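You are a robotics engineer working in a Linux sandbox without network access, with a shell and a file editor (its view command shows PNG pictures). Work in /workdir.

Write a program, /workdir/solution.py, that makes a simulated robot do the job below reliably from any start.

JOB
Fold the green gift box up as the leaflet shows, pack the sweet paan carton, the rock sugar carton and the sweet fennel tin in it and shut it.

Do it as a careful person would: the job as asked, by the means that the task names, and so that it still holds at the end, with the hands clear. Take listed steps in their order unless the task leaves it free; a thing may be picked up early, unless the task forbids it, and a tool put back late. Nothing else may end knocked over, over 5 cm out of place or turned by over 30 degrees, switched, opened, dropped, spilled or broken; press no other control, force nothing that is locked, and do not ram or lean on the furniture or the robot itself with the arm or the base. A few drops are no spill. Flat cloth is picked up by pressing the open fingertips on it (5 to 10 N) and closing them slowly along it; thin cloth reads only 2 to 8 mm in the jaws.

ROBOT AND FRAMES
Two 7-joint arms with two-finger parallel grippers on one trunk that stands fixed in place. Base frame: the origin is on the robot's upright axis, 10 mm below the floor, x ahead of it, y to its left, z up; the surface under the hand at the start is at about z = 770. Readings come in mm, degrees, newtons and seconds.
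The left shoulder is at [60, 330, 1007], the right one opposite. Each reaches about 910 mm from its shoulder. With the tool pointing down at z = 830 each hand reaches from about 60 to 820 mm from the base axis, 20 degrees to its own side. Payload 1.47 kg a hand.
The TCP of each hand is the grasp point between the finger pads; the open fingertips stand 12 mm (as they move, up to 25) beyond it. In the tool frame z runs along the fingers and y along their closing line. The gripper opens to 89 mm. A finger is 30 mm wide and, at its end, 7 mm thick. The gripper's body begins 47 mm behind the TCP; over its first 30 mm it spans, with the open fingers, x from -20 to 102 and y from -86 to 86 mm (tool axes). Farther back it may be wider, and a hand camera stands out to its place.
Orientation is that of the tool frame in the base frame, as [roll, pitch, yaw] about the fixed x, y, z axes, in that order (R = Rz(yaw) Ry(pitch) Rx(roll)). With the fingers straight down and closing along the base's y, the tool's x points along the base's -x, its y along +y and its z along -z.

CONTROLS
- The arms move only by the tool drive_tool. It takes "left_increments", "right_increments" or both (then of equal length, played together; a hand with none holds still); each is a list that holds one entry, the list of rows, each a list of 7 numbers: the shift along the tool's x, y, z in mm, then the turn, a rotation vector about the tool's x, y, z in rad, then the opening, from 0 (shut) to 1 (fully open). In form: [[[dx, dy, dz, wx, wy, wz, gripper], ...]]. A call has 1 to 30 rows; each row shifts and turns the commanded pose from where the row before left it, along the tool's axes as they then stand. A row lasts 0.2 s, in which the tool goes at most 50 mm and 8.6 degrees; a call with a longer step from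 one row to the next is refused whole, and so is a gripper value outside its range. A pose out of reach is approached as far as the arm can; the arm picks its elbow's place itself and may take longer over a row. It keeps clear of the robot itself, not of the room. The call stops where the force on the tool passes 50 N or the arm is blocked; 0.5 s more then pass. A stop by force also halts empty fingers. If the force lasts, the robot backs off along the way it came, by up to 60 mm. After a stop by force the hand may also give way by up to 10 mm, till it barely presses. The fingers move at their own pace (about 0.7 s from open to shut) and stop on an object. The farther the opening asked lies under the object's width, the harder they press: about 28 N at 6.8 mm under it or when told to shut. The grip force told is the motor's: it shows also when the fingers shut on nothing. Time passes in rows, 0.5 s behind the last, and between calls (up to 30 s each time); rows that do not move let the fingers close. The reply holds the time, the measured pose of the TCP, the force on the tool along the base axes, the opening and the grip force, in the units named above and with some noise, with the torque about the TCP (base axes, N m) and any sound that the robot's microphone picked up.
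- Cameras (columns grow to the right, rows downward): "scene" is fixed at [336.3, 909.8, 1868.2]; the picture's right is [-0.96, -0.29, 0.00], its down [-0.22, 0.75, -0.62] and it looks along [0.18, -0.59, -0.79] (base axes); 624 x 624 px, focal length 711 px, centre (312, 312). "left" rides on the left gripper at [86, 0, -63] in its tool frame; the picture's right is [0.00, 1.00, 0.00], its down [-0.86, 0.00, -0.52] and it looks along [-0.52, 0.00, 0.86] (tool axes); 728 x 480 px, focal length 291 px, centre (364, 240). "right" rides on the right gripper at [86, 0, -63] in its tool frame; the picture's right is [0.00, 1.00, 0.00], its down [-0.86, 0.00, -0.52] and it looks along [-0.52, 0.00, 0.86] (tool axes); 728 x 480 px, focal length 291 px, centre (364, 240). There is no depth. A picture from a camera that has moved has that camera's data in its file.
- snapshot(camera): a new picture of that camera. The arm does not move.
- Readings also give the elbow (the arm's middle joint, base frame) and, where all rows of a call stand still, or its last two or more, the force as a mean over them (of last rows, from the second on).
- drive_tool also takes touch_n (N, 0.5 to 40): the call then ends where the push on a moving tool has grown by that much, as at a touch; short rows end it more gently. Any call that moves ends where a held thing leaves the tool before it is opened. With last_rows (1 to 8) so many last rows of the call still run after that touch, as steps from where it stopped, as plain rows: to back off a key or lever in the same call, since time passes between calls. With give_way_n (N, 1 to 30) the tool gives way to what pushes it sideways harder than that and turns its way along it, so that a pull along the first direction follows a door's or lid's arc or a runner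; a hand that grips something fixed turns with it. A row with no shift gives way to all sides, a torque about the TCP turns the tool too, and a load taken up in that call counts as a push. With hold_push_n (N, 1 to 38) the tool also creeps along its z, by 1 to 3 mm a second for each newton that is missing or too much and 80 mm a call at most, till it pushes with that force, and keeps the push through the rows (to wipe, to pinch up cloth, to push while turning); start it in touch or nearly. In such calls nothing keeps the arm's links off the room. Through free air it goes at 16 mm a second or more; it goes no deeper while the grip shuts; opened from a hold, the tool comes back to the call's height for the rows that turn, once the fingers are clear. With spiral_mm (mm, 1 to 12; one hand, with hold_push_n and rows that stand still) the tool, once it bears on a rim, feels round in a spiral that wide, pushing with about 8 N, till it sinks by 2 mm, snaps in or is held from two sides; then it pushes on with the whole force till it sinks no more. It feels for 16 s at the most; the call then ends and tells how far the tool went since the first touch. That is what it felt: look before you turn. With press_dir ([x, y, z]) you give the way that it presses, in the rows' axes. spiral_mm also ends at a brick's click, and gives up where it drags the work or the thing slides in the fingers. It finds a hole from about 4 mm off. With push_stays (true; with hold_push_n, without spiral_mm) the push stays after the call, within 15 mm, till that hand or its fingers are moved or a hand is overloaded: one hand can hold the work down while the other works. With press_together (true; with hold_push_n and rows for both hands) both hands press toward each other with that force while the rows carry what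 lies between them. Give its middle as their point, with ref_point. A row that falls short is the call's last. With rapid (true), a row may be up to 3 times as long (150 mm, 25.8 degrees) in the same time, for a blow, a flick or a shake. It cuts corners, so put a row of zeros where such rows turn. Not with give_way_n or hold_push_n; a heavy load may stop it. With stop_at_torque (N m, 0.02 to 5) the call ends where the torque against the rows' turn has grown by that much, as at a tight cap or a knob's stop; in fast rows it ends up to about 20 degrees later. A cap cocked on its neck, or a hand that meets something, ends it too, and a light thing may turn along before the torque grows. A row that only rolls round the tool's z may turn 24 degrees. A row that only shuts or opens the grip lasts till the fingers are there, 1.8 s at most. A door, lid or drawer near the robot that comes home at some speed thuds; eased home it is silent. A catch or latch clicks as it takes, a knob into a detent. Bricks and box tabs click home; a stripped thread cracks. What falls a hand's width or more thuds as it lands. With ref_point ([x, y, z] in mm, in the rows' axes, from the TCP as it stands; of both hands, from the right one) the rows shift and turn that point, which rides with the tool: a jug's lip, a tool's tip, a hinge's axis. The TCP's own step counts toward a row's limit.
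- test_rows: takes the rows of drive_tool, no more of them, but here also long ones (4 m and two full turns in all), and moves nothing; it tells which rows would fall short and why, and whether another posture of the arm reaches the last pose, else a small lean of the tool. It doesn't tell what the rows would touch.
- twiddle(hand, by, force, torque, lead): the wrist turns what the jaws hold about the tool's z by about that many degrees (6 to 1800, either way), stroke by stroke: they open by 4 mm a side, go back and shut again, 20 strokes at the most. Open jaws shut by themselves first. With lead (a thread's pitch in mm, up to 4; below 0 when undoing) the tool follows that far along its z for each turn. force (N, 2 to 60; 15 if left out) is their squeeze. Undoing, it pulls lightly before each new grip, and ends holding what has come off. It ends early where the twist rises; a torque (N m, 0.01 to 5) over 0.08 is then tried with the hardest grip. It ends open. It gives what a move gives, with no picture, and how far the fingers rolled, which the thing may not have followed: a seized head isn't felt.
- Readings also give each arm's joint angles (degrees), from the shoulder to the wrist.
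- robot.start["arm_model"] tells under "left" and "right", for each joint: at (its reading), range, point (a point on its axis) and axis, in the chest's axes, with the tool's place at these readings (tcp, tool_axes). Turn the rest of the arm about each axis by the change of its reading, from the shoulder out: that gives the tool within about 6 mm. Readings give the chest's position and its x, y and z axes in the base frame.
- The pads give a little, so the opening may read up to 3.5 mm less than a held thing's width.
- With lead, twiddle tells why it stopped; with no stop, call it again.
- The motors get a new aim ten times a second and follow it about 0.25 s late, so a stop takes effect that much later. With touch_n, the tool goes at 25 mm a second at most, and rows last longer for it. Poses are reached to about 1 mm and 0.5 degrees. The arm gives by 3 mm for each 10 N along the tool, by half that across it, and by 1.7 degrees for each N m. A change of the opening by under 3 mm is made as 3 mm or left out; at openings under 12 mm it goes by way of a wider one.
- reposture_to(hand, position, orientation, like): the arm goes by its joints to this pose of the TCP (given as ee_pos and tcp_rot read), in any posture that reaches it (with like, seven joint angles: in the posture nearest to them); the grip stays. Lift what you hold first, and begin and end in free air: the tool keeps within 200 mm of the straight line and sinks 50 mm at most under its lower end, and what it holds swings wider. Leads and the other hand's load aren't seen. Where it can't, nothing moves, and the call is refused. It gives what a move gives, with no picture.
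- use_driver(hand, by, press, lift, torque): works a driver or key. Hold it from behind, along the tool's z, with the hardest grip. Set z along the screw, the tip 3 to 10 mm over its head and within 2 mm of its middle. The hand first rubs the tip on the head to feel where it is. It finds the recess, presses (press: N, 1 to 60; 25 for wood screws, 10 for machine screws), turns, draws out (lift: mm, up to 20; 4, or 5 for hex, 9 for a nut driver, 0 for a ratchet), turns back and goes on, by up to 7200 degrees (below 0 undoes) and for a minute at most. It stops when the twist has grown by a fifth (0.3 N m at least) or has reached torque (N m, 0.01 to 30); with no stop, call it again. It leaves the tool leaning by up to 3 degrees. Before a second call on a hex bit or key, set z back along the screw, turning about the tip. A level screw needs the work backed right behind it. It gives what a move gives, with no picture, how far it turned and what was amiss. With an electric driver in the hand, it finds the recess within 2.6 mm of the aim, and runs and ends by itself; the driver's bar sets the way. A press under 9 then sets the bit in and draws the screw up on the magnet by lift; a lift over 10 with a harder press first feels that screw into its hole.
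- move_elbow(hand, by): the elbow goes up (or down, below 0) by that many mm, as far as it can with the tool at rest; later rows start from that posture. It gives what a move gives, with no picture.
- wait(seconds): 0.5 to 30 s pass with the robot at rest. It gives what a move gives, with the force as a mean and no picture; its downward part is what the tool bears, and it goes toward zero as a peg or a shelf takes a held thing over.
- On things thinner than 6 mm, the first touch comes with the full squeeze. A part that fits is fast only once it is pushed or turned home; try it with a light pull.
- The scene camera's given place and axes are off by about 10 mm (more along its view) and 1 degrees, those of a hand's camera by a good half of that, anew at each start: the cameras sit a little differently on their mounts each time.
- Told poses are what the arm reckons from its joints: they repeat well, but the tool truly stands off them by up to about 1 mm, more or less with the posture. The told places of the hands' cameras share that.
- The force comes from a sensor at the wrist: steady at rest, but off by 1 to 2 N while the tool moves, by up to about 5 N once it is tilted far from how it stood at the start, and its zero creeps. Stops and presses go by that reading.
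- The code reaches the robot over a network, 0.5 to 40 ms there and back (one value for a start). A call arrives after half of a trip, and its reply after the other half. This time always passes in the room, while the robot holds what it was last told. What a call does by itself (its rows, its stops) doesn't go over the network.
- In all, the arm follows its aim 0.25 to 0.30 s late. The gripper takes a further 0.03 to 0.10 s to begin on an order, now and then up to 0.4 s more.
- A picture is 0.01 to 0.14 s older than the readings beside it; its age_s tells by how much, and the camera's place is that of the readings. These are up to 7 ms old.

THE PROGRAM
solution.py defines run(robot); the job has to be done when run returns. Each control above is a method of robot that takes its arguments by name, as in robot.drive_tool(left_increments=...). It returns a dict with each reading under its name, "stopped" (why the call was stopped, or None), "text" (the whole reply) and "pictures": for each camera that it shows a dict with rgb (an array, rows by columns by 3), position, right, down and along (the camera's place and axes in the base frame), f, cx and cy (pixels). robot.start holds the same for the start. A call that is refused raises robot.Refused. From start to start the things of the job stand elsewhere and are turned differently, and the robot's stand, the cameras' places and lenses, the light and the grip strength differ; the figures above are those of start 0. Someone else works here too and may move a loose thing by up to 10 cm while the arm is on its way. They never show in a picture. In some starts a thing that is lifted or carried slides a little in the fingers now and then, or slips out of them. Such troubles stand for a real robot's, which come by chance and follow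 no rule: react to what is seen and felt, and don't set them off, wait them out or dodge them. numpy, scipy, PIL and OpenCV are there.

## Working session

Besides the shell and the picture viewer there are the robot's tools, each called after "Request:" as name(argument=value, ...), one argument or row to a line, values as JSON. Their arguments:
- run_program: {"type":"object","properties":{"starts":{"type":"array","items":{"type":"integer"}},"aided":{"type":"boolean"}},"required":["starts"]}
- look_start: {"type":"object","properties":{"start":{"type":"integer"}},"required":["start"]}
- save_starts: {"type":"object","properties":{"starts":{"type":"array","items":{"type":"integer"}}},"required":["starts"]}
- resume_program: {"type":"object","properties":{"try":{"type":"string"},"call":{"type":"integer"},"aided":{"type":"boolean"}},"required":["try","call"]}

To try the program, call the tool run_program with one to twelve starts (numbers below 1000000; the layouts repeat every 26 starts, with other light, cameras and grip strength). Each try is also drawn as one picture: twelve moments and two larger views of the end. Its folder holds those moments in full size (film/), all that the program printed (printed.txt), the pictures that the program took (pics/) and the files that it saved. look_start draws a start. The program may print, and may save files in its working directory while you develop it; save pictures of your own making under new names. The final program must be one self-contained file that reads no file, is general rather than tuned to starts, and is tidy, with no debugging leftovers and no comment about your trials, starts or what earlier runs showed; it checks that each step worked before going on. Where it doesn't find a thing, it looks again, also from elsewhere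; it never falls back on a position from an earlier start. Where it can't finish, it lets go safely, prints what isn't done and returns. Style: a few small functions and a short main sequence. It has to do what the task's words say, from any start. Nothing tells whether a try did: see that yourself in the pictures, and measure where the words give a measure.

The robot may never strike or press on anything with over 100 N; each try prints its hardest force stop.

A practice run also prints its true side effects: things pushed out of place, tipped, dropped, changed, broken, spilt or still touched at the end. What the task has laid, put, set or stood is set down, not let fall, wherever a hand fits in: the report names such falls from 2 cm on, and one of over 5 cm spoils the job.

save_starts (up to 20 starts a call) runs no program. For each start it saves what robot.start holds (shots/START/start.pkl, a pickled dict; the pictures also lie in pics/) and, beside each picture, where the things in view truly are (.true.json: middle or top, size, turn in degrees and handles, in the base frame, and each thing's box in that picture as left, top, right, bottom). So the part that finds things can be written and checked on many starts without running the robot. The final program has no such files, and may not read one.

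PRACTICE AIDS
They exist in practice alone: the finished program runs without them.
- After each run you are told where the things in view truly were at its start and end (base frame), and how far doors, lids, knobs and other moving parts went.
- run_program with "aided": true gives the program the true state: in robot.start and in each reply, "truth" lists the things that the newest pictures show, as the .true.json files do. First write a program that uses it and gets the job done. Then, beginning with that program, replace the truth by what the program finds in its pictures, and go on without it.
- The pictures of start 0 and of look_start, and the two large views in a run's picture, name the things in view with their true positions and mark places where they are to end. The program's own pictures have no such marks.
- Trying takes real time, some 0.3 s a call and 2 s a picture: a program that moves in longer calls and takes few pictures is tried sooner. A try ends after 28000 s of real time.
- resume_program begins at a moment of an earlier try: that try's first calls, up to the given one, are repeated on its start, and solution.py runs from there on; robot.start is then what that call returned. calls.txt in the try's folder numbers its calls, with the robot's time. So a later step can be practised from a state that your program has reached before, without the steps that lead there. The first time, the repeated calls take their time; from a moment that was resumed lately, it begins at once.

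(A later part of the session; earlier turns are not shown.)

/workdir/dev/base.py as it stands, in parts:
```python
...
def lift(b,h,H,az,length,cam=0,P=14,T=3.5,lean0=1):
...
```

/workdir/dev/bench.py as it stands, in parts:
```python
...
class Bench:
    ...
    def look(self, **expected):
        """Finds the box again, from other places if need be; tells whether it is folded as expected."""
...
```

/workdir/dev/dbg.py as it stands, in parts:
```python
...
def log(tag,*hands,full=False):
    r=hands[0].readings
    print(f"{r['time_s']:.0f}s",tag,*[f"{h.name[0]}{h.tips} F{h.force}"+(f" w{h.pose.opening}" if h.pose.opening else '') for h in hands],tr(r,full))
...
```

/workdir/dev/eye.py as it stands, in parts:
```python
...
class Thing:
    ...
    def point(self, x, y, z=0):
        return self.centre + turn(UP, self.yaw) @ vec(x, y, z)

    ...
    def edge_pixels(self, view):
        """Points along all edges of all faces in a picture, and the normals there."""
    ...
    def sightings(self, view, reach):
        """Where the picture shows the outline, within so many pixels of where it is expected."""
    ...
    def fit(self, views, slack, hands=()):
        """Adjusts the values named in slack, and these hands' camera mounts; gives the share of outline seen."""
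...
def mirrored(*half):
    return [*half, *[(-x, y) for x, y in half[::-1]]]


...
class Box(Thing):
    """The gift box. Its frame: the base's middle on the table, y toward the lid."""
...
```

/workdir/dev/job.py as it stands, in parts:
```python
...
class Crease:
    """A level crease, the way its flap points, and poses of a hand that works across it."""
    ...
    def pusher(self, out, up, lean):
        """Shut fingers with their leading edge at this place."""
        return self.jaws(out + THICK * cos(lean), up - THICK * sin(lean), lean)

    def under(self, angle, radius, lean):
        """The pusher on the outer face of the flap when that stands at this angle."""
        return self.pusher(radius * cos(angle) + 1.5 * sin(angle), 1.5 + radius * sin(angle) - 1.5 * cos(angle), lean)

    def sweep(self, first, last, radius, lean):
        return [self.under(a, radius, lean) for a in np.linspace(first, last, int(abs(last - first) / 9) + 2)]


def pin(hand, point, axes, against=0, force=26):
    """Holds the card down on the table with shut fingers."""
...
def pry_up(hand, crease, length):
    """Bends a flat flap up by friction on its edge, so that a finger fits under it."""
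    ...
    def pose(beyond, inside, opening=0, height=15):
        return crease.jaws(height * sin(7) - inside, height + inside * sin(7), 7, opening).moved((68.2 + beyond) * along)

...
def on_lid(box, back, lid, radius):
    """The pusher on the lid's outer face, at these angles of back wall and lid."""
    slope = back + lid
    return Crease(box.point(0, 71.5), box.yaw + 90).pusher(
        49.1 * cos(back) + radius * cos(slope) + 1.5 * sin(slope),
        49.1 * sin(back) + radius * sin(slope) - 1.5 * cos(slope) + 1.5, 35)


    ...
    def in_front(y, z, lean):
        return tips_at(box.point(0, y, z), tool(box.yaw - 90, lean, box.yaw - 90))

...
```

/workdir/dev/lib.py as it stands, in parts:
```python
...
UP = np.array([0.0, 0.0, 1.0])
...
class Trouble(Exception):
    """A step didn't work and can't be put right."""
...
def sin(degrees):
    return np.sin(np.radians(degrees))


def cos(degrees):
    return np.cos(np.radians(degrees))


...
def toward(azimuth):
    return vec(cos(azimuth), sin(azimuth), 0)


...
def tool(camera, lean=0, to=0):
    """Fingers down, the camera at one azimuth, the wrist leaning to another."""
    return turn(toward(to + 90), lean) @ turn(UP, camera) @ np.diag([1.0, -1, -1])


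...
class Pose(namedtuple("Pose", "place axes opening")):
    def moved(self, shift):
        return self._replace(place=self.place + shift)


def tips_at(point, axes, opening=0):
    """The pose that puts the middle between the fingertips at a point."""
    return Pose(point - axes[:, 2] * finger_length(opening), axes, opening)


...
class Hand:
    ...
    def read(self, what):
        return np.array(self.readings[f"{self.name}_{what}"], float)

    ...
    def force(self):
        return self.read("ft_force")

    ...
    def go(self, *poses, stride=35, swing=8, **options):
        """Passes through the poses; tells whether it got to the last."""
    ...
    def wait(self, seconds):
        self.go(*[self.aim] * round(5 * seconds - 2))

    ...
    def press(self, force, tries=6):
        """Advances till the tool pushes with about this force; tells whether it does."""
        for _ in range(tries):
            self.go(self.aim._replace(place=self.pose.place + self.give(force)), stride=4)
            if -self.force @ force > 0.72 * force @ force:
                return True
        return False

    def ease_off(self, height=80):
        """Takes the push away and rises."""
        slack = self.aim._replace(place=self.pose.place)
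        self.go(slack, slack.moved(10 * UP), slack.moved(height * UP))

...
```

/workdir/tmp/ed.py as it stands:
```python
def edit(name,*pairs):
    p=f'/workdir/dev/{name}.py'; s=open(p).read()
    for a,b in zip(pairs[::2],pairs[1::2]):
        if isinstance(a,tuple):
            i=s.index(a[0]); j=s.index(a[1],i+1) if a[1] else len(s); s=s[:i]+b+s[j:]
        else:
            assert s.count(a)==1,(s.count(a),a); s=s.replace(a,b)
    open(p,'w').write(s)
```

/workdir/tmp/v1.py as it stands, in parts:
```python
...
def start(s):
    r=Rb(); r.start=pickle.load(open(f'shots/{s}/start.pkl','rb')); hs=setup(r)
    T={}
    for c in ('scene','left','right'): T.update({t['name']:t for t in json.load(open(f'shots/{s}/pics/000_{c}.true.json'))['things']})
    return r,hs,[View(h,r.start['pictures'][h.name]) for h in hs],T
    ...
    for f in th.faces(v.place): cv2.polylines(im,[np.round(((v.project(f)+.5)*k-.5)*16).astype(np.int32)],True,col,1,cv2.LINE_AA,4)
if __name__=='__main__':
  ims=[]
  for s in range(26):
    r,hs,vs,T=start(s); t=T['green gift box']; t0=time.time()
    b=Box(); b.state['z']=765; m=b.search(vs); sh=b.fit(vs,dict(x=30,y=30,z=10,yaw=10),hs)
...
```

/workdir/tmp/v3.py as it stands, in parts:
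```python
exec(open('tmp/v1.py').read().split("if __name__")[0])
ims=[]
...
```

```bash
cd /workdir && cat > tmp/v4.py <<'EOF'
exec(open('tmp/v1.py').read().split("if __name__")[0])
R={}
names=[(n,p[3][i],p[3][i-1]) for n,p in Box.PANELS.items() for i in range(len(p[3]))]
for s in range(26):
    r,hs,vs,T=start(s); t=T['green gift box']
    b=Box(); b.state.update(x=t['centre'][0],y=t['centre'][1],z=t['centre'][2]-1.5,yaw=t['yaw']); sh=b.fit(vs,{},hs)
    v=vs[0]; seen,found,nrm,_=b.sightings(v,5); px=b.edge_pixels(v)[0][seen]
    k=((b.centre-v.place)@v.axes[:,2])/v.focal
    for i,g in zip(np.flatnonzero(seen),((found-px)*nrm).sum(1)*k): R.setdefault(i//9,[]).append((i%9,g))
for i,v in sorted(R.items()):
    v=np.array(v)
    if len(v)>40 and 'left' not in names[i][0] and max(names[i][1][0],names[i][2][0])>0: print(names[i],len(v),np.array([np.median(v[v[:,0]//3==k,1]) for k in range(3)]))
EOF
python3 tmp/v4.py 2>/dev/null
```

```text
('inner', (78, -173.5), (78, -127.3)) 107 [-1.5 -0.5  0.4]
('inner', (60, -173.5), (78, -173.5)) 97 [ 0.6 -0.4 -1.1]
('inner', (28, -176.5), (60, -176.5)) 113 [ 0.1  0.3 -0.2]
('inner', (28, -173.5), (28, -176.5)) 67 [ 0.3 -0.4 -1.5]
('inner', (-28, -173.5), (28, -173.5)) 130 [0.2 0.2 0. ]
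('flap', (60, 293.7), (71, 253.7)) 119 [0.7 1.2 1.3]
('flap', (-60, 293.7), (60, 293.7)) 104 [1.4 0.8 0.4]
('right side', (130.5, 68.2), (130.5, -68.2)) 100 [0.3 0.1 0.9]
('right back ear', (129, 105), (129, 68.2)) 92 [-0.5 -0.4 -0.1]
('right back ear', (119, 124), (129, 105)) 72 [ 0.  -0.1 -0.4]
('right back ear', (84, 124), (119, 124)) 59 [0.6 0.6 0.7]
('right front ear', (129, -108), (129, -68.2)) 104 [-0.1  0.9  0.2]
('right front ear', (119, -127), (129, -108)) 108 [-0.6 -0.7 -0.8]
('right front ear', (84, -127), (119, -127)) 108 [-0.5 -0.2 -0.1]
('right wing', (105, 146), (77, 127)) 55 [1.4 3.  3.2]
('right wing', (117, 172), (105, 146)) 70 [ 0.8 -0.  -0.3]
('right wing', (117, 231), (117, 172)) 91 [0.8 0.7 1. ]
('right wing', (77, 248), (117, 231)) 120 [-0.7 -0.1  0.1]
```

```bash
cd /workdir/tmp && python3 - <<'EOF'
from ed import edit
edit('eye','(105, 146)','(102, 141)','mirrored((71, 253.7), (60, 293.7))','mirrored((71.5, 253.7), (61, 294.3))')
edit('lib','            self.go(pose)\n','            self.go(pose, pose, pose)\n','.max() > 25:','.max() > 45:')
edit('job',
('def on_inner_wall','def lock_inner_wall'),'''def on_inner_wall(front, inner, radius=35):
    """A point on the inner wall's face, from the front crease, at these angles of the two walls."""
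    top, end = front + min(inner / 4, 20), front + inner
    return (49.1 * cos(front) + 6.7 * cos(top) + radius * cos(end) + 1.5 * sin(end),
            49.1 * sin(front) + 6.7 * sin(top) + radius * sin(end) - 1.5 * cos(end) + 1.5)


def raise_front_wall(bench):
    """Lifts the inner wall and draws the front wall up by it."""
    box, left = bench.box, bench.left
    pin(bench.right, box.point(0, 22), tool(box.yaw - 90, 25, box.yaw + 155), toward(box.yaw - 90))
    crease = Crease(box.point(20, -121.5), box.yaw - 90, 90)
    crease.middle -= 20 * toward(box.yaw)
    lift(left, crease, 52.5, 50)
    log('lifted', left)  #D
    crease = Crease(box.point(20, -71.5), box.yaw - 90, 90, 15)
    left.go(*[crease.pusher(*on_inner_wall(0, a), 25) for a in (65, 75, 85)], stride=7)
    log('L', left)  #D
    left.go(*[crease.pusher(*on_inner_wall(a, 85), 25 - 0.29 * a) for a in np.linspace(8, 87, 10)], stride=8)
    log('up', left)  #D
    return crease


''',
'''    crease = Crease(box.point(20, -121.5), box.yaw - 90, 90)
    crease.middle -= 20 * toward(box.yaw)
    lift(left, crease, 52.5, 50)''','''    lift(left, Crease(box.point(0, -121.5), box.yaw - 90, 90), 52.5, 55)''',
('def fold_over','    hand.wait(dwell)'),'''def lift(hand, crease, length, angle):
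    """Gets a finger under a flat flap and pushes it up to this angle."""
    if not any(pry_up(hand, crease, length) for _ in range(3)):
        raise Trouble("a flap doesn't come up")
    hand.go(crease.pusher(length - 5, 6, 25), crease.under(20, length - 7, 28),
            *crease.sweep(32, angle, length - 10, 28), stride=7)


def fold_over(hand, crease, length, angle, dwell):
    """Folds a flat flap over to this angle and lets it spring back."""
    lift(hand, crease, length, angle)
''',
'angle - 58, radius, 28)[::2], crease.pusher(length, 45, 28), crease.pusher(45, 80, 20))','angle - 58, length - 10, 28)[::2],\n            crease.pusher(length, 45, 28), crease.pusher(45, 80, 20))',
('def shut(bench)',None),'''def in_front(box, y, z, lean):
    return tips_at(box.point(0, y, z), tool(box.yaw - 90, lean, box.yaw - 90))


def swing_lid_over(box, left, right):
    """The right hand steadies the box, the left one swings back wall and lid up and the wings in."""
    right.go(in_front(box, -125, 110, 25), in_front(box, -100, 62, 25), in_front(box, -73, 58, 25))
    right.go(in_front(box, -73, 53, 25), stride=3)
    right.press(-7 * UP)
    behind = [on_lid(box, back, 0, 135) for back in (27, 38, 46, 54)]
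    behind = [pose.moved(15 * pose.axes[:, 2]) for pose in behind]
    left.go(behind[0].moved(110 * UP), *behind, *[on_lid(box, back, 0, 118) for back in (62, 70, 78, 86)],
            *[on_lid(box, 90, lid, 118 - 1.2 * lid) for lid in range(4, 53, 8)], stride=20)
    log('up', left, right)  #D
    right.go(in_front(box, -73, 58, 25), in_front(box, -112, 76, 15), in_front(box, -112, 77, 0))
    left.go(on_lid(box, 90, 60, 55), on_lid(box, 90, 66, 55), stride=8)


def tuck_flap(box, left, right):
    """Bends the flap just far enough to pass behind the front wall, and lowers the lid till it is caught there."""
    def on_flap(slope):
        return in_front(box, -66.6 - 40 * cos(slope), max(54, 91.7 - 40 * sin(slope)), 0)

    right.go(*[on_flap(slope) for slope in range(14, 78, 7)], stride=4)
    for slope in (82, 87, 92, 98):
        right.go(on_flap(slope), stride=4)
        log('tucked', left, right)  #D
        left.go(on_lid(box, 90, 72, 55), on_lid(box, 90, 80, 55), stride=2)
        log('in', left, right)  #D
        if left.force[2] < 12:
            break
        left.go(on_lid(box, 90, 67, 55), stride=4)
    right.go(in_front(box, -95, 56, 0), in_front(box, -120, 130, 25))


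def shut(bench):
    box, left, right = bench.box, bench.left, bench.right
    for _ in range(3):
        swing_lid_over(box, left, right)
        tuck_flap(box, left, right)
        left.go(on_lid(box, 90, 85, 55), on_lid(box, 90, 90, 55), stride=2, touch_n=15)
        left.press(-15 * UP)
        left.wait(6)
        log('home', left)  #D
        left.ease_off()
        left.wait(3)
        if bench.look(back=90, lid=92, flap=88) and box.state["lid"] > 85:
            return
        if not any(bench.look(back=back, lid=lid, flap=55) for back, lid in ((52, 45), (80, 58), (88, 75))):
            break
    raise Trouble("the lid doesn't stay shut")
''')
EOF
cd ..; ./mk 47 shut
```

```text
runs/047_start1 call 307
```

```bash
cd /workdir && ./mk
```

```text
(no output)
```

Request:
run_program(
  starts=[23,14,10,3],
  aided=true,
)

```text
start 23: the program ran to its end; ended at 334 s after 165 calls; force stops 0; side effects: none; picture: runs/048_start23/film.png
truly, at the start (base frame, mm): green gift box middle [618.0, 381.0, 761.0], turned 29.0 degrees; sweet paan carton middle [564.0, 47.0, 778.0], turned -180.0 degrees; green gift box inside top [617.0, 383.0, 762.0], turned 29.0 degrees; rock sugar carton middle [578.0, 129.0, 777.0], turned -180.0 degrees; sweet fennel tin middle [470.0, 119.0, 777.0], turned -180.0 degrees; green gift box left lid wing middle [443.0, 503.0, 761.0], turned to 0.0 degrees (shut 90.0, open 0.0); green gift box left back ear middle [479.0, 415.0, 761.0], turned to 0.0 degrees (shut 90.0, open 0.0); green gift box lid middle [529.0, 546.0, 761.0], turned to 0.0 degrees (shut 90.0, open 0.0); green gift box back wall middle [572.0, 466.0, 761.0], turned to -0.0 degrees (shut 90.0, open 0.0); green gift box left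 side middle [525.0, 331.0, 761.0], turned to -0.0 degrees (shut 90.0, open 0.0); green gift box lid flap middle [487.0, 622.0, 761.0], turned to 0.0 degrees (shut 90.0, open 0.0); sweets board middle [528.0, 87.0, 763.0], turned -180.0 degrees; green gift box right lid wing middle [611.0, 594.0, 761.0], turned to 0.0 degrees (shut 90.0, open 0.0); green gift box right back ear middle [665.0, 516.0, 761.0], turned to 0.0 degrees (shut 90.0, open 0.0); green gift box left front ear middle [571.0, 245.0, 761.0], turned to -0.0 degrees (shut 90.0, open 0.0); green gift box right side middle [711.0, 432.0, 761.0], turned to -0.0 degrees (shut 90.0, open 0.0)
truly, at the end (base frame, mm): green gift box middle [445.0, 312.0, 761.0], turned 100.0 degrees; sweet paan carton middle [563.0, 47.0, 778.0], turned -179.0 degrees; green gift box inside top [443.0, 312.0, 763.0], turned 100.0 degrees; rock sugar carton middle [578.0, 129.0, 777.0], turned -180.0 degrees; sweet fennel tin middle [470.0, 118.0, 777.0], turned -180.0 degrees; green gift box right side middle [430.0, 395.0, 786.0], turned to 83.8 degrees (shut 90.0, open 0.0); green gift box left side middle [460.0, 229.0, 786.0], turned to 84.5 degrees (shut 90.0, open 0.0); green gift box right front ear middle [501.0, 378.0, 789.0], turned to 92.5 degrees (shut 90.0, open 0.0); green gift box left back ear middle [388.0, 244.0, 788.0], turned to 90.0 degrees (shut 90.0, open 0.0); green gift box right back ear middle [368.0, 356.0, 788.0], turned to 89.9 degrees (shut 90.0, open 0.0); sweets board middle [528.0, 87.0, 763.0], turned -179.0 degrees; green gift box left front ear middle [521.0, 270.0, 789.0], turned to 91.7 degrees (shut 90.0, open 0.0); green gift box left lid wing middle [275.0, 185.0, 757.0], turned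 to 0.1 degrees (shut 90.0, open 0.0); green gift box back wall middle [350.0, 295.0, 761.0], turned to -1.6 degrees (shut 90.0, open 0.0); green gift box front wall middle [540.0, 329.0, 761.0], turned to 0.3 degrees (shut 90.0, open 0.0); green gift box wall top middle [567.0, 334.0, 761.0], turned to 0.0 degrees (shut 90.0, open 0.0)
truly, parts that move: green gift box left lid wing turns from 90 (shut) to 0 (open) degrees: 0 at the start, 0 to 0.1 on the way, 0.1 at the end; green gift box left back ear turns from 90 (shut) to 0 (open) degrees: 0 at the start, -39.8 to 166.9 on the way, 90 at the end; green gift box lid turns from 90 (shut) to 0 (open) degrees: 0 at the start, 0 to 0 on the way, 0 at the end; green gift box back wall turns from 90 (shut) to 0 (open) degrees: -0 at the start, -1.6 to -0 on the way, -1.6 at the end; green gift box left side turns from 90 (shut) to 0 (open) degrees: -0 at the start, -0 to 149.8 on the way, 84.5 at the end; green gift box lid flap turns from 90 (shut) to 0 (open) degrees: 0 at the start, 0 to 0 on the way, 0 at the end; green gift box right lid wing turns from 90 (shut) to 0 (open) degrees: 0 at the start, 0 to 0 on the way, 0 at the end; green gift box right back ear turns from 90 (shut) to 0 (open) degrees: 0 at the start, -27.9 to 167.6 on the way, 89.9 at the end
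0
149s SEE gift box 0.92 [0, 0] [405.4 379.5 760.2] -32.9 err[ 0.4 -0.5] 0.1 b-2 l4 rs85 | Rside:84
157s grip l[473.5 334.1 782.4] F[-0.3  0.4 -0.4] w2.8 [404, 381, 761] y-33 t0
162s slid l[406.  245.3 782.6] F[-0.1  0.3 -0.6] w2.8 [408, 329, 761] y-90 t0
170s SEE gift box 0.98 [0, 0] [408.7 329.5 760.2] -90.2 err[0.7 0.5] -0.2 b-3 l3 rs87 | 
176s pin r[407.9 303.4 762.7] F[ 1.4 -6.9 25.9] [408, 330, 761] y-90 t0
181s edge l[410.5 466.1 760.3] F[-0.1 10.2  2.6] 
185s pried l[410.8 452.5 790.8] F[ 0.9 10.2  3.3] Lside:40
196s over l[411.9 383.5 779.1] F[-3.5  2.6 12.6] LBear:-40 LFear:-40 Lside:150 [408, 330, 761] y-91 t0
209s ear l[367.6 410.3 774.6] F[-1.1  2.4 -0.1] w9.9 LBear:-17 LFear:172 Lside:86 [408, 331, 761] y-91 t0
221s ear l[452.8 408.5 774.7] F[-1.7  1.  -0.7] w12.7 LBear:166 LFear:92 Lside:84
231s SEE gift box 0.92 [0, 0] [407.  330.2 760.2] -90.8 err[-0.   0.2] 0.2 b-2 l3 rs87 ls82 | LBear:90 Lside:81 [407, 330, 761] y-91 t0
== fold_front 231.2
spot [860.8 448.  296.  100. ]
238s grip l[408.4 413.4 782.2] F[-0.5  0.  -0.2] w2.8 Lside:85
244s slid l[531.6 470.8 783.2] F[-0.5  0.3  0. ] w2.8 Lside:84 RFear:92 [448, 464, 761] y-175 t0
253s SEE gift box 0.96 [0, 0] [448.3 465.6 760.2] -175.5 err[0.3 1.6] -0.5 b-2 l3 rs85 ls86 | 
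262s grip l[530.8 472.2 782.5] F[-0.8  0.1 -0.4] w2.8 Lside:85 [447, 464, 761] y-176 t0
268s slid l[463.4 230.1 782.3] F[-0.4  0.9  0.5] w2.8 Bwall:-1 [447, 312, 761] y100 t0
276s SEE gift box 0.88 [0, 0] [448.5 312.9 760.2] -260.0 err[1.5 0.9] -0.0 b-2 l2 rs85 ls86 | 
283s grip l[463.4 231.3 782.5] F[-0.3  0.4 -0.3] w2.8 Lside:84 [446, 313, 761] y100 t0
286s slid l[462.6 229.2 782.1] F[-0.2  0.6 -0.4] w2.8 Lside:85 [446, 311, 761] y100 t0
293s SEE gift box 0.84 [0, 0] [447.6 312.2 760.2] -259.7 err[1.6 1.2] 0.3 b-2 l2 rs85 ls86 | 
300s grip l[463.5 229.6 782.2] F[-0.1  0.2 -0.2] w2.8 Lside:84 [445, 312, 761] y100 t0
303s slid l[463.8 230.1 782.6] F[-0.4  0.1 -0.1] w2.8 [447, 312, 762] y100 t0
311s SEE gift box 0.86 [0, 0] [448.5 312.9 760.2] -259.9 err[2.5 0.9] 0.1 b-2 l1 rs85 ls86 | [446, 312, 761] y100 t0
319s grip l[464.7 231.1 782.1] F[-0.5  0.4  0. ] w2.8 Bwall:-2 Lside:85 [446, 313, 761] y100 t0
322s slid l[463.6 230.  782.7] F[-0.4  0.2 -0.4] w2.8 Lside:84 [445, 312, 762] y100 t0
329s SEE gift box 0.84 [0, 0] [447.1 312.9 760.2] -259.7 err[2.1 0.9] 0.3 b-2 l1 rs85 ls86 | [445, 312, 761] y100 t0
Stopped: the box can't be slid into place. Not done: fold front, fold back, fold wings and flap, set upright, pack, shut

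start 14: the program ran to its end; ended at 276 s after 132 calls; force stops 0; side effects: none; picture: runs/048_start14/film.png
truly, at the start (base frame, mm): green gift box middle [669.0, 254.0, 769.0], turned 50.0 degrees; sweet paan carton middle [572.0, -111.0, 786.0], turned 62.0 degrees; green gift box inside top [668.0, 255.0, 771.0], turned 50.0 degrees; rock sugar carton middle [638.0, -163.0, 786.0], turned 62.0 degrees; sweet fennel tin middle [680.0, -63.0, 786.0], turned 62.0 degrees; green gift box left lid wing middle [462.0, 304.0, 769.0], turned to 0.0 degrees (shut 90.0, open 0.0); green gift box left back ear middle [528.0, 235.0, 769.0], turned to 0.0 degrees (shut 90.0, open 0.0); green gift box left side middle [601.0, 173.0, 769.0], turned to -0.0 degrees (shut 90.0, open 0.0); green gift box lid middle [526.0, 375.0, 769.0], turned to 0.0 degrees (shut 90.0, open 0.0); green gift box back wall middle [596.0, 316.0, 769.0], turned to -0.0 degrees (shut 90.0, open 0.0); green gift box lid flap middle [461.0, 431.0, 769.0], turned to 0.0 degrees (shut 90.0, open 0.0); sweets board middle [624.0, -99.0, 772.0], turned 62.0 degrees; green gift box left front ear middle [675.0, 110.0, 769.0], turned to -0.0 degrees (shut 90.0, open 0.0); green gift box right lid wing middle [586.0, 450.0, 769.0], turned to 0.0 degrees (shut 90.0, open 0.0); green gift box right back ear middle [665.0, 397.0, 769.0], turned to 0.0 degrees (shut 90.0, open 0.0); green gift box front wall middle [743.0, 192.0, 769.0], turned to -0.0 degrees (shut 90.0, open 0.0)
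truly, at the end (base frame, mm): green gift box middle [473.0, 168.0, 769.0], turned 122.0 degrees; green gift box inside top [471.0, 167.0, 771.0], turned 122.0 degrees; rock sugar carton middle [638.0, -163.0, 786.0], turned 62.0 degrees; sweet fennel tin middle [680.0, -63.0, 786.0], turned 62.0 degrees; green gift box inner wall middle [545.0, 212.0, 828.0], turned to 66.1 degrees (shut 90.0, open 0.0); green gift box wall top middle [561.0, 222.0, 811.0], turned to 27.8 degrees (shut 90.0, open 0.0); green gift box left back ear middle [445.0, 85.0, 796.0], turned to 90.6 degrees (shut 90.0, open 0.0); green gift box right back ear middle [385.0, 180.0, 797.0], turned to 90.3 degrees (shut 90.0, open 0.0); green gift box right front ear middle [502.0, 251.0, 797.0], turned to 88.8 degrees (shut 90.0, open 0.0); green gift box left side middle [517.0, 97.0, 794.0], turned to 85.3 degrees (shut 90.0, open 0.0); green gift box front wall middle [547.0, 214.0, 788.0], turned to 50.6 degrees (shut 90.0, open 0.0); green gift box right side middle [429.0, 239.0, 794.0], turned to 83.9 degrees (shut 90.0, open 0.0); green gift box left front ear middle [560.0, 158.0, 796.0], turned to 88.8 degrees (shut 90.0, open 0.0); green gift box back wall middle [391.0, 117.0, 769.0], turned to 0.1 degrees (shut 90.0, open 0.0); green gift box lid middle [314.0, 69.0, 769.0], turned to -0.5 degrees (shut 90.0, open 0.0); green gift box left lid wing middle [361.0, -13.0, 769.0], turned to 0.1 degrees (shut 90.0, open 0.0)
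truly, parts that move: green gift box left lid wing turns from 90 (shut) to 0 (open) degrees: 0 at the start, 0 to 0.1 on the way, 0.1 at the end; green gift box left back ear turns from 90 (shut) to 0 (open) degrees: 0 at the start, -37 to 169.4 on the way, 90.6 at the end; green gift box left side turns from 90 (shut) to 0 (open) degrees: -0 at the start, -0 to 149 on the way, 85.3 at the end; green gift box lid turns from 90 (shut) to 0 (open) degrees: 0 at the start, -0.6 to 0 on the way, -0.5 at the end; green gift box back wall turns from 90 (shut) to 0 (open) degrees: -0 at the start, -1 to 0.2 on the way, 0.1 at the end; green gift box lid flap turns from 90 (shut) to 0 (open) degrees: 0 at the start, 0 to 0 on the way, -0 at the end; green gift box left front ear turns from 90 (shut) to 0 (open) degrees: -0 at the start, -37.1 to 169 on the way, 88.8 at the end; green gift box right lid wing turns from 90 (shut) to 0 (open) degrees: 0 at the start, 0 to 0.1 on the way, 0.1 at the end
e:39
92s over l[523.1 232.5 788.4] F[ 0.4  4.4 11.4] RBear:-28 RFear:-28 Rside:146
104s ear l[507.4 280.3 782.4] F[ 0.5 -0.6  0.3] w12.2 RBear:168 RFear:-11 Rside:82
117s ear l[570.7 222.5 782.9] F[ 0.  -0.1  0.1] w12.5 RBear:90 RFear:167 Rside:83
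129s SEE gift box 0.93 [0, 0] [485.9 190.9 767.5] 48.2 err[-0.1 -0.1] 0.2 b-1 l2 rs81 | RFear:90 Rside:80 [486, 191, 769] y48 t0
== fold_second_side 128.6
spot [ 142.5  464.   160.  -255. ]
spot [246.6 496.  176.  -75. ]
136s grip l[540.8 253.3 789.4] F[0.2 0.  0.3] w2.9 Rside:85 [486, 190, 769] y48 t0
142s slid l[441.7 240.7 789.3] F[ 0.3 -0.1  0.2] w2.9 Bwall:-1 [465, 161, 770] y105 t0
148s SEE gift box 0.97 [0, 0] [464.1 161.  767.5] 105.1 err[-0.9 -0. ] 0.1 b-1 l1 rs85 | Rside:84
154s pin l[457.5 185.5 770.7] F[ 0.4  5.8 23.2] Bwall:0 [465, 161, 769] y105 t0
161s edge r[499.3  29.1 767.7] F[ -0.5 -14.3  10.4] 
164s pried r[495.5  41.2 796.9] F[ 4.5 -9.8  3.5] Lside:39
176s over r[477.9 110.  787.7] F[-1.  -6.7  9.4] LBear:-37 LFear:-37 Lside:149
189s ear r[525.5  95.6 781.9] F[-0.6 -0.7 -0.5] w11.2 LBear:-16 LFear:169 Lside:83 [465, 160, 769] y105 t0
202s ear r[442.8  73.1 781.7] F[ 0.7 -2.  -0.3] w10.9 LBear:169 LFear:91 Lside:84
212s SEE gift box 0.88 [0, 0] [463.6 160.8 767.5] 105.3 err[-0.4  0.8] 0.3 b-1 l2 rs85 ls82 | LBear:91 Lside:81 [464, 160, 769] y105 t0
== fold_front 211.8
spot [108.4 472.  168.  120. ]
219s grip l[441.8 241.7 790.3] F[0.3 0.  0.4] w2.9 Rside:85 [464, 161, 769] y105 t0
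222s slid l[430.8 239.9 790.4] F[-0.5  0.2  4.5] w2.9 [472, 167, 770] y120 t0
229s SEE gift box 0.92 [0, 0] [472.2 167.8 767.5] 119.6 err[0.2 0.8] -0.4 b-1 l2 rs84 ls83 | Rside:84
236s pin r[453.1 158.8 773. ] F[-4.3 -6.8 26.9] [472, 168, 769] y120 t0
244s edge l[628.2 257.3 768.4] F[12.   5.   0.8] [472, 169, 769] y120 t0
247s pried l[616.4 250.5 800.4] F[9.9 5.1 6.4] in:26 top:17
252s lifted l[607.  245.7 804.1] F[5.4 1.8 3. ] Fwall:2 in:38 top:18
254s L l[583.7 253.  809.7] F[ 4.5 -0.2  2.7] [471, 171, 769] y122 t0 in:63 lid:-1
258s up l[500.3 205.8 835.8] F[ 1.5 -0.5  3.1] Fwall:85 in:68 top:17
263s rolled l[516.7 215.6 808.9] F[-9.5 -1.  20.7] w32.6 r[452.8 161.3 773.3] F[-2.2 -1.5 24.3] Fwall:89 LFear:89 Lside:83 in:108 top:21
266s shut l[520.5 216.8 793.7] F[-8.9 -0.3 21.8] w17.3 r[453.2 161.4 773.3] F[-1.5 -0.8 23.8] Fwall:90 LFear:90 Lside:87 Rside:87 [472, 172, 769] y122 t0 in:116 top:50
Stopped: the inner wall doesn't fold down. Not done: fold front, fold back, fold wings and flap, set upright, pack, shut

start 10: the program ran to its end; ended at 330 s after 182 calls; force stops 0; side effects: none; picture: runs/048_start10/film.png
truly, at the start (base frame, mm): green gift box middle [585.0, 132.0, 756.0], turned 4.0 degrees; sweet paan carton middle [601.0, -133.0, 773.0], turned -53.0 degrees; green gift box inside top [585.0, 133.0, 757.0], turned 4.0 degrees; rock sugar carton middle [526.0, -170.0, 772.0], turned -53.0 degrees; sweet fennel tin middle [599.0, -250.0, 772.0], turned -53.0 degrees; sweets board middle [590.0, -185.0, 758.0], turned -53.0 degrees; green gift box left front ear middle [487.0, 26.0, 756.0], turned to -0.0 degrees (shut 90.0, open 0.0); green gift box inner wall middle [597.0, -19.0, 756.0], turned to 0.0 degrees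 (shut 90.0, open 0.0); green gift box wall top middle [594.0, 8.0, 756.0], turned to -0.0 degrees (shut 90.0, open 0.0); green gift box left side middle [479.0, 124.0, 756.0], turned to -0.0 degrees (shut 90.0, open 0.0); green gift box front wall middle [592.0, 36.0, 756.0], turned to -0.0 degrees (shut 90.0, open 0.0); green gift box left back ear middle [472.0, 219.0, 756.0], turned to 0.0 degrees (shut 90.0, open 0.0); green gift box left lid wing middle [475.0, 314.0, 756.0], turned to 0.0 degrees (shut 90.0, open 0.0); green gift box back wall middle [577.0, 228.0, 756.0], turned to -0.0 degrees (shut 90.0, open 0.0); green gift box right front ear middle [698.0, 43.0, 756.0], turned to -0.0 degrees (shut 90.0, open 0.0); green gift box lid middle [570.0, 318.0, 756.0], turned to 0.0 degrees (shut 90.0, open 0.0)
truly, at the end (base frame, mm): green gift box middle [65.0, 245.0, 80.0], turned 72.0 degrees; sweet paan carton middle [601.0, -133.0, 773.0], turned -53.0 degrees; green gift box inside top [67.0, 244.0, 78.0], turned 72.0 degrees; rock sugar carton middle [526.0, -170.0, 772.0], turned -53.0 degrees; sweet fennel tin middle [599.0, -250.0, 772.0], turned -53.0 degrees; sweets board middle [590.0, -185.0, 758.0], turned -53.0 degrees
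truly, parts that move: green gift box left front ear turns from 90 (shut) to 0 (open) degrees: -0 at the start, -37.5 to 166.7 on the way, 89.6 at the end; green gift box inner wall turns from 90 (shut) to 0 (open) degrees: 0 at the start, 0 to 123 on the way, 90.7 at the end; green gift box wall top turns from 90 (shut) to 0 (open) degrees: -0 at the start, -0 to 90 on the way, 88.4 at the end; green gift box left side turns from 90 (shut) to 0 (open) degrees: -0 at the start, -0 to 149.1 on the way, 89.2 at the end; green gift box front wall turns from 90 (shut) to 0 (open) degrees: -0 at the start, -0 to 90.6 on the way, 89.4 at the end; green gift box left back ear turns from 90 (shut) to 0 (open) degrees: 0 at the start, -37.5 to 168.7 on the way, 90.2 at the end; green gift box left lid wing turns from 90 (shut) to 0 (open) degrees: 0 at the start, 0 to 0 on the way, 0 at the end; green gift box back wall turns from 90 (shut) to 0 (open) degrees: -0 at the start, -1.3 to -0 on the way, -1.3 at the end
de:39
204s over r[520.5  91.6 775.3] F[-2.7 -6.   9.8] LBear:-38 LFear:-38 Lside:149
217s ear r[563.9  64.3 770.7] F[-0.2  0.2 -0.7] w12.0 LBear:-16 LFear:167 Lside:82 [517, 143, 756] y90 t0
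231s ear r[477.2  65.3 769.8] F[ 0.5 -0.8 -1.7] w12.4 LBear:168 LFear:92 Lside:86
240s SEE gift box 0.89 [0, 0] [516.3 142.3 754.1] 90.2 err[ 1.3 -0.7] 0.2 b-1 l2 rs85 ls82 | LBear:91 Lside:81 [515, 143, 756] y90 t0
== fold_front 239.9
spot [963.7 488.  152.  120. ]
246s grip l[514.7 225.8 777.9] F[-0.1  0.2  0.2] w2.9 Rside:85
249s slid l[444.9 224.5 777.9] F[-0.2  0.3  0. ] w2.9 Bwall:-1 [487, 152, 756] y120 t0
256s SEE gift box 0.88 [0, 0] [488.3 151.7 754.1] 119.9 err[ 1.3 -0.3] -0.1 b-1 l1 rs84 ls83 | Rside:84
263s pin r[469.7 141.8 760.7] F[-3.7 -5.4 24.2] Bwall:0 lid:-1
270s edge l[643.4 242.  754.5] F[9.5 3.6 2. ] [487, 153, 756] y120 t0
273s pried l[630.6 234.5 786.6] F[10.3  5.9  6.2] in:28 top:16
278s lifted l[622.5 231.  789.1] F[5.5 3.7 3.4] Fwall:1 in:39 top:17
279s L l[599.2 237.  796.2] F[ 3.9 -0.2  1.7] Fwall:2 [485, 155, 756] y122 t0 in:63 top:16
284s up l[516.1 190.1 822.3] F[ 1.1 -0.4  2.6] Fwall:85 [486, 155, 756] y122 t0 in:69
289s rolled l[532.3 199.5 794.2] F[-8.6 -0.1 18.5] w32.4 r[469.5 143.9 760.5] F[-3.6 -1.9 24.1] Fwall:89 LFear:89 Lside:84 RFear:90 in:112 top:21
292s shut l[538.9 200.8 772.9] F[ 2.1 -2.6  4.4] w10.0 r[470.3 144.5 760.6] F[-2.8 -1.1 23.8] Fwall:91 LFear:90 Lside:87 Rside:87 [487, 156, 756] y122 t0 in:123 top:56
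   !! ['heard: click, click']
304s pressed l[538.2 202.5 772.4] F[0.9 2.8 0.1] w9.6 r[570.2 141.3 806.9] F[ 0.6 -4.5 34.7] Fwall:90 Lside:89 Rside:89 [485, 159, 756] y120 t0 in:91 top:89
   !! ['heard: thud']
316s SEE gift box 0.01 [0, 443] [483.8 160.2 754.1] 116.9 err[417.8 -84.8] 44.9 f89 t87 i92 b-1 l1 rs90 ls90 | [66, 245, 80] y72 t156
316s SEE gift box 0.00 [0, 0] [176.    0.  754.1] 66.0 err[ 110. -245.] -6.0 f89 t87 i92 b-1 l1 rs90 ls90 | 
320s SEE gift box 0.04 [0, 0] [500.8 156.  754.1] 121.0 err[434.8 -89. ] 49.0 f89 t87 i92 b-1 l1 rs90 ls90 | 
320s SEE gift box 0.00 [0, 0] [404.  348.  754.1] 72.0 err[338. 103.] 0.0 f89 t87 i92 b-1 l1 rs90 ls90 | 
325s SEE gift box 0.04 [0, 1424] [489.1 161.1 754.1] 121.3 err[424.1 -83.9] 49.3 f89 t87 i92 b-1 l1 rs90 ls90 | [65, 245, 80] y72 t156
325s SEE gift box 0.00 [0, 0] [ 296.  -208.   754.1] 132.0 err[ 231. -453.] 60.0 f89 t87 i92 b-1 l1 rs90 ls90 | 
Stopped: the front wall isn't locked. Not done: fold front, fold back, fold wings and flap, set upright, pack, shut

start 3: the program ran to its end; ended at 527 s after 280 calls; force stops 0; side effects: none; picture: runs/048_start3/film.png
truly, at the start (base frame, mm): green gift box middle [472.0, 152.0, 763.0], turned -113.0 degrees; sweet paan carton middle [534.0, -188.0, 780.0], turned 88.0 degrees; green gift box inside top [474.0, 151.0, 765.0], turned -113.0 degrees; rock sugar carton middle [616.0, -207.0, 780.0], turned 88.0 degrees; sweet fennel tin middle [610.0, -98.0, 780.0], turned 88.0 degrees; green gift box left side middle [514.0, 249.0, 763.0], turned to -0.0 degrees (shut 90.0, open 0.0); green gift box left back ear middle [602.0, 211.0, 763.0], turned to 0.0 degrees (shut 90.0, open 0.0); green gift box back wall middle [560.0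, 114.0, 763.0], turned to -0.0 degrees (shut 90.0, open 0.0); green gift box left front ear middle [425.0, 288.0, 763.0], turned to -0.0 degrees (shut 90.0, open 0.0); green gift box left lid wing middle [685.0, 164.0, 763.0], turned to 0.0 degrees (shut 90.0, open 0.0); green gift box front wall middle [384.0, 190.0, 763.0], turned to -0.0 degrees (shut 90.0, open 0.0); green gift box lid middle [644.0, 78.0, 763.0], turned to 0.0 degrees (shut 90.0, open 0.0); green gift box wall top middle [358.0, 201.0, 763.0], turned to -0.0 degrees (shut 90.0, open 0.0); green gift box right side middle [430.0, 54.0, 763.0], turned to -0.0 degrees (shut 90.0, open 0.0); green gift box right back ear middle [518.0, 17.0, 763.0], turned to 0.0 degrees (shut 90.0, open 0.0); green gift box inner wall middle [333.0, 212.0, 763.0], turned to -0.0 degrees (shut 90.0, open 0.0)
truly, at the end (base frame, mm): green gift box middle [500.0, 168.0, 763.0], turned 10.0 degrees; sweet paan carton middle [462.0, 165.0, 775.0], turned 99.0 degrees; green gift box inside top [500.0, 170.0, 765.0], turned 10.0 degrees; rock sugar carton middle [616.0, -207.0, 780.0], turned 88.0 degrees; sweet fennel tin middle [610.0, -98.0, 780.0], turned 88.0 degrees; sweets board middle [576.0, -155.0, 766.0], turned 88.0 degrees; steel cup of fennel seeds middle [769.0, -144.0, 782.0], turned -90.0 degrees; steel cup of cardamom pods middle [804.0, -230.0, 782.0], turned -90.0 degrees; green gift box wall top middle [512.0, 101.0, 813.0], turned to 83.1 degrees (shut 90.0, open 0.0); green gift box front wall middle [513.0, 98.0, 788.0], turned to 89.5 degrees (shut 90.0, open 0.0); steel cup of rock sugar middle [859.0, -150.0, 782.0], turned -90.0 degrees; green gift box inner wall middle [511.0, 105.0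, 789.0], turned to 96.0 degrees (shut 90.0, open 0.0); side plate middle [697.0, -429.0, 772.0], turned -90.0 degrees; green gift box right side middle [581.0, 183.0, 788.0], turned to 89.2 degrees (shut 90.0, open 0.0); green gift box left side middle [420.0, 154.0, 788.0], turned to 89.2 degrees (shut 90.0, open 0.0); green gift box right back ear middle [542.0, 245.0, 788.0], turned to 90.9 degrees (shut 90.0, open 0.0)
truly, parts that move: green gift box left side turns from 90 (shut) to 0 (open) degrees: -0 at the start, -0 to 146.7 on the way, 89.2 at the end; green gift box left back ear turns from 90 (shut) to 0 (open) degrees: 0 at the start, -27.9 to 172 on the way, 90.8 at the end; green gift box back wall turns from 90 (shut) to 0 (open) degrees: -0 at the start, -0.8 to 88 on the way, 39.3 at the end; green gift box left front ear turns from 90 (shut) to 0 (open) degrees: -0 at the start, -27.9 to 167.4 on the way, 89.6 at the end; green gift box left lid wing turns from 90 (shut) to 0 (open) degrees: 0 at the start, 0 to 161.2 on the way, 89.8 at the end; green gift box front wall turns from 90 (shut) to 0 (open) degrees: -0 at the start, -0 to 90.6 on the way, 89.5 at the end; green gift box lid turns from 90 (shut) to 0 (open) degrees: 0 at the start, -0.2 to 6.2 on the way, -0.1 at the end; green gift box wall top turns from 90 (shut) to 0 (open) degrees: -0 at the start, -0 to 89.1 on the way, 83.1 at the end
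own l[510.4 100.9 789.3] F[0.8 0.  8. ] w9.5 Bwall:39 Fwall:90 [500, 169, 763] y10 t0 in:96 top:85
468s SEE gift box 0.62 [0, 0] [499.6 168.7 761.6] 8.9 err[-0.4  0.7] -1.1 f90 t88 i92 b40 l-1 f49 rs89 rw88 ls90 lw92 | Lwing:90 [500, 168, 763] y10 t0 top:83
468s SEE gift box 0.66 [0, 0] [498.8 168.9 761.6] 9.0 err[-1.2  0.9] -1.0 f89 t88 i92 b39 l-1 f50 rs92 rw89 ls90 lw93 | 
473s SEE gift box 0.80 [0, 0] [499.  169.9 761.6] 9.8 err[-1.   1.9] -0.2 f89 t87 i92 b41 l-2 f48 rs91 rw89 ls93 lw89 | 
== pack 472.7
match 0.75 15 475s SEE sweet paan 0.98  [ 532.7 -187.   769.6] 266.8 err[-1.3  1. ] -1.2 | 
484s grip 7.2 r[ 533.2 -186.4  776.6] F[0.1 0.8 0.7] w45.6 
492s set 6.7 r[460.3 165.9 771.8] F[0.  0.8 0.9] w45.6 
500s SEE gift box 0.62 [0, 0] [499.7 168.5 761.6] 8.9 err[-0.3  0.5] -1.1 f90 t87 i92 b40 l-2 f50 rs89 rw89 ls92 lw93 | 
500s SEE gift box 0.32 [472, 4561] [465.8 294.7 761.6] 199.8 err[-34.2 126.7] 9.8 f91 t87 i92 b39 l-3 f48 rs90 rw92 ls88 lw89 | 
505s SEE gift box 0.82 [0, 0] [499.5 169.5 761.6] 9.2 err[-0.5  1.5] -0.8 f90 t87 i92 b42 l-2 f48 rs91 rw89 ls93 lw89 | 
match 0.68 15 507s SEE rock sugar 0.57  [ 613.5 -208.2  769.6] 176.1 err[-2.5 -1.2] 88.1 | 
match 0.70 70 510s SEE rock sugar 0.79  [ 613.6 -203.7  769.6] 176.9 err[-2.4  3.3] 88.9 | 
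   !! ['left hand out of reach, approached as far as the arm can: row 17 (row 17: the arm is stretched; short by 9.0 mm and 0.0 degrees)']
   !! ['left hand out of reach, approached as far as the arm can: row 3 (row 3: the arm is stretched; short by 6.0 mm and 0.0 degrees)']
   !! ['left hand out of reach, approached as far as the arm can: row 1 (row 1: the arm is stretched; short by 9.0 mm and 0.0 degrees)']
   !! ['right hand out of reach, approached as far as the arm can: row 9 (row 9: the arm would meet the other arm; short by 8.0 mm and 0.0 degrees)']
match 0.57 15 522s SEE rock sugar 0.40  [ 613.8 -205.5  769.6] 179.0 err[-2.2  1.5] -89.0 | 
   !! ['right hand out of reach, approached as far as the arm can: row 1 (row 1: the arm would meet the other arm; short by 12.0 mm and 7.0 degrees)']
reposture right [ -1.4  13.3  12.9 103.5  -2.2  59.9  -1.5]
Stopped: it found no way there; nothing moved. Not done: pack, shut
   !! ['left hand out of reach, approached as far as the arm can: row 1 (row 1: the arm is stretched; short by 18.0 mm and 0.0 degrees)']
   !! ['right hand out of reach, approached as far as the arm can: row 2 (row 2: the arm would meet the other arm; short by 4.0 mm and 0.0 degrees)']
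```

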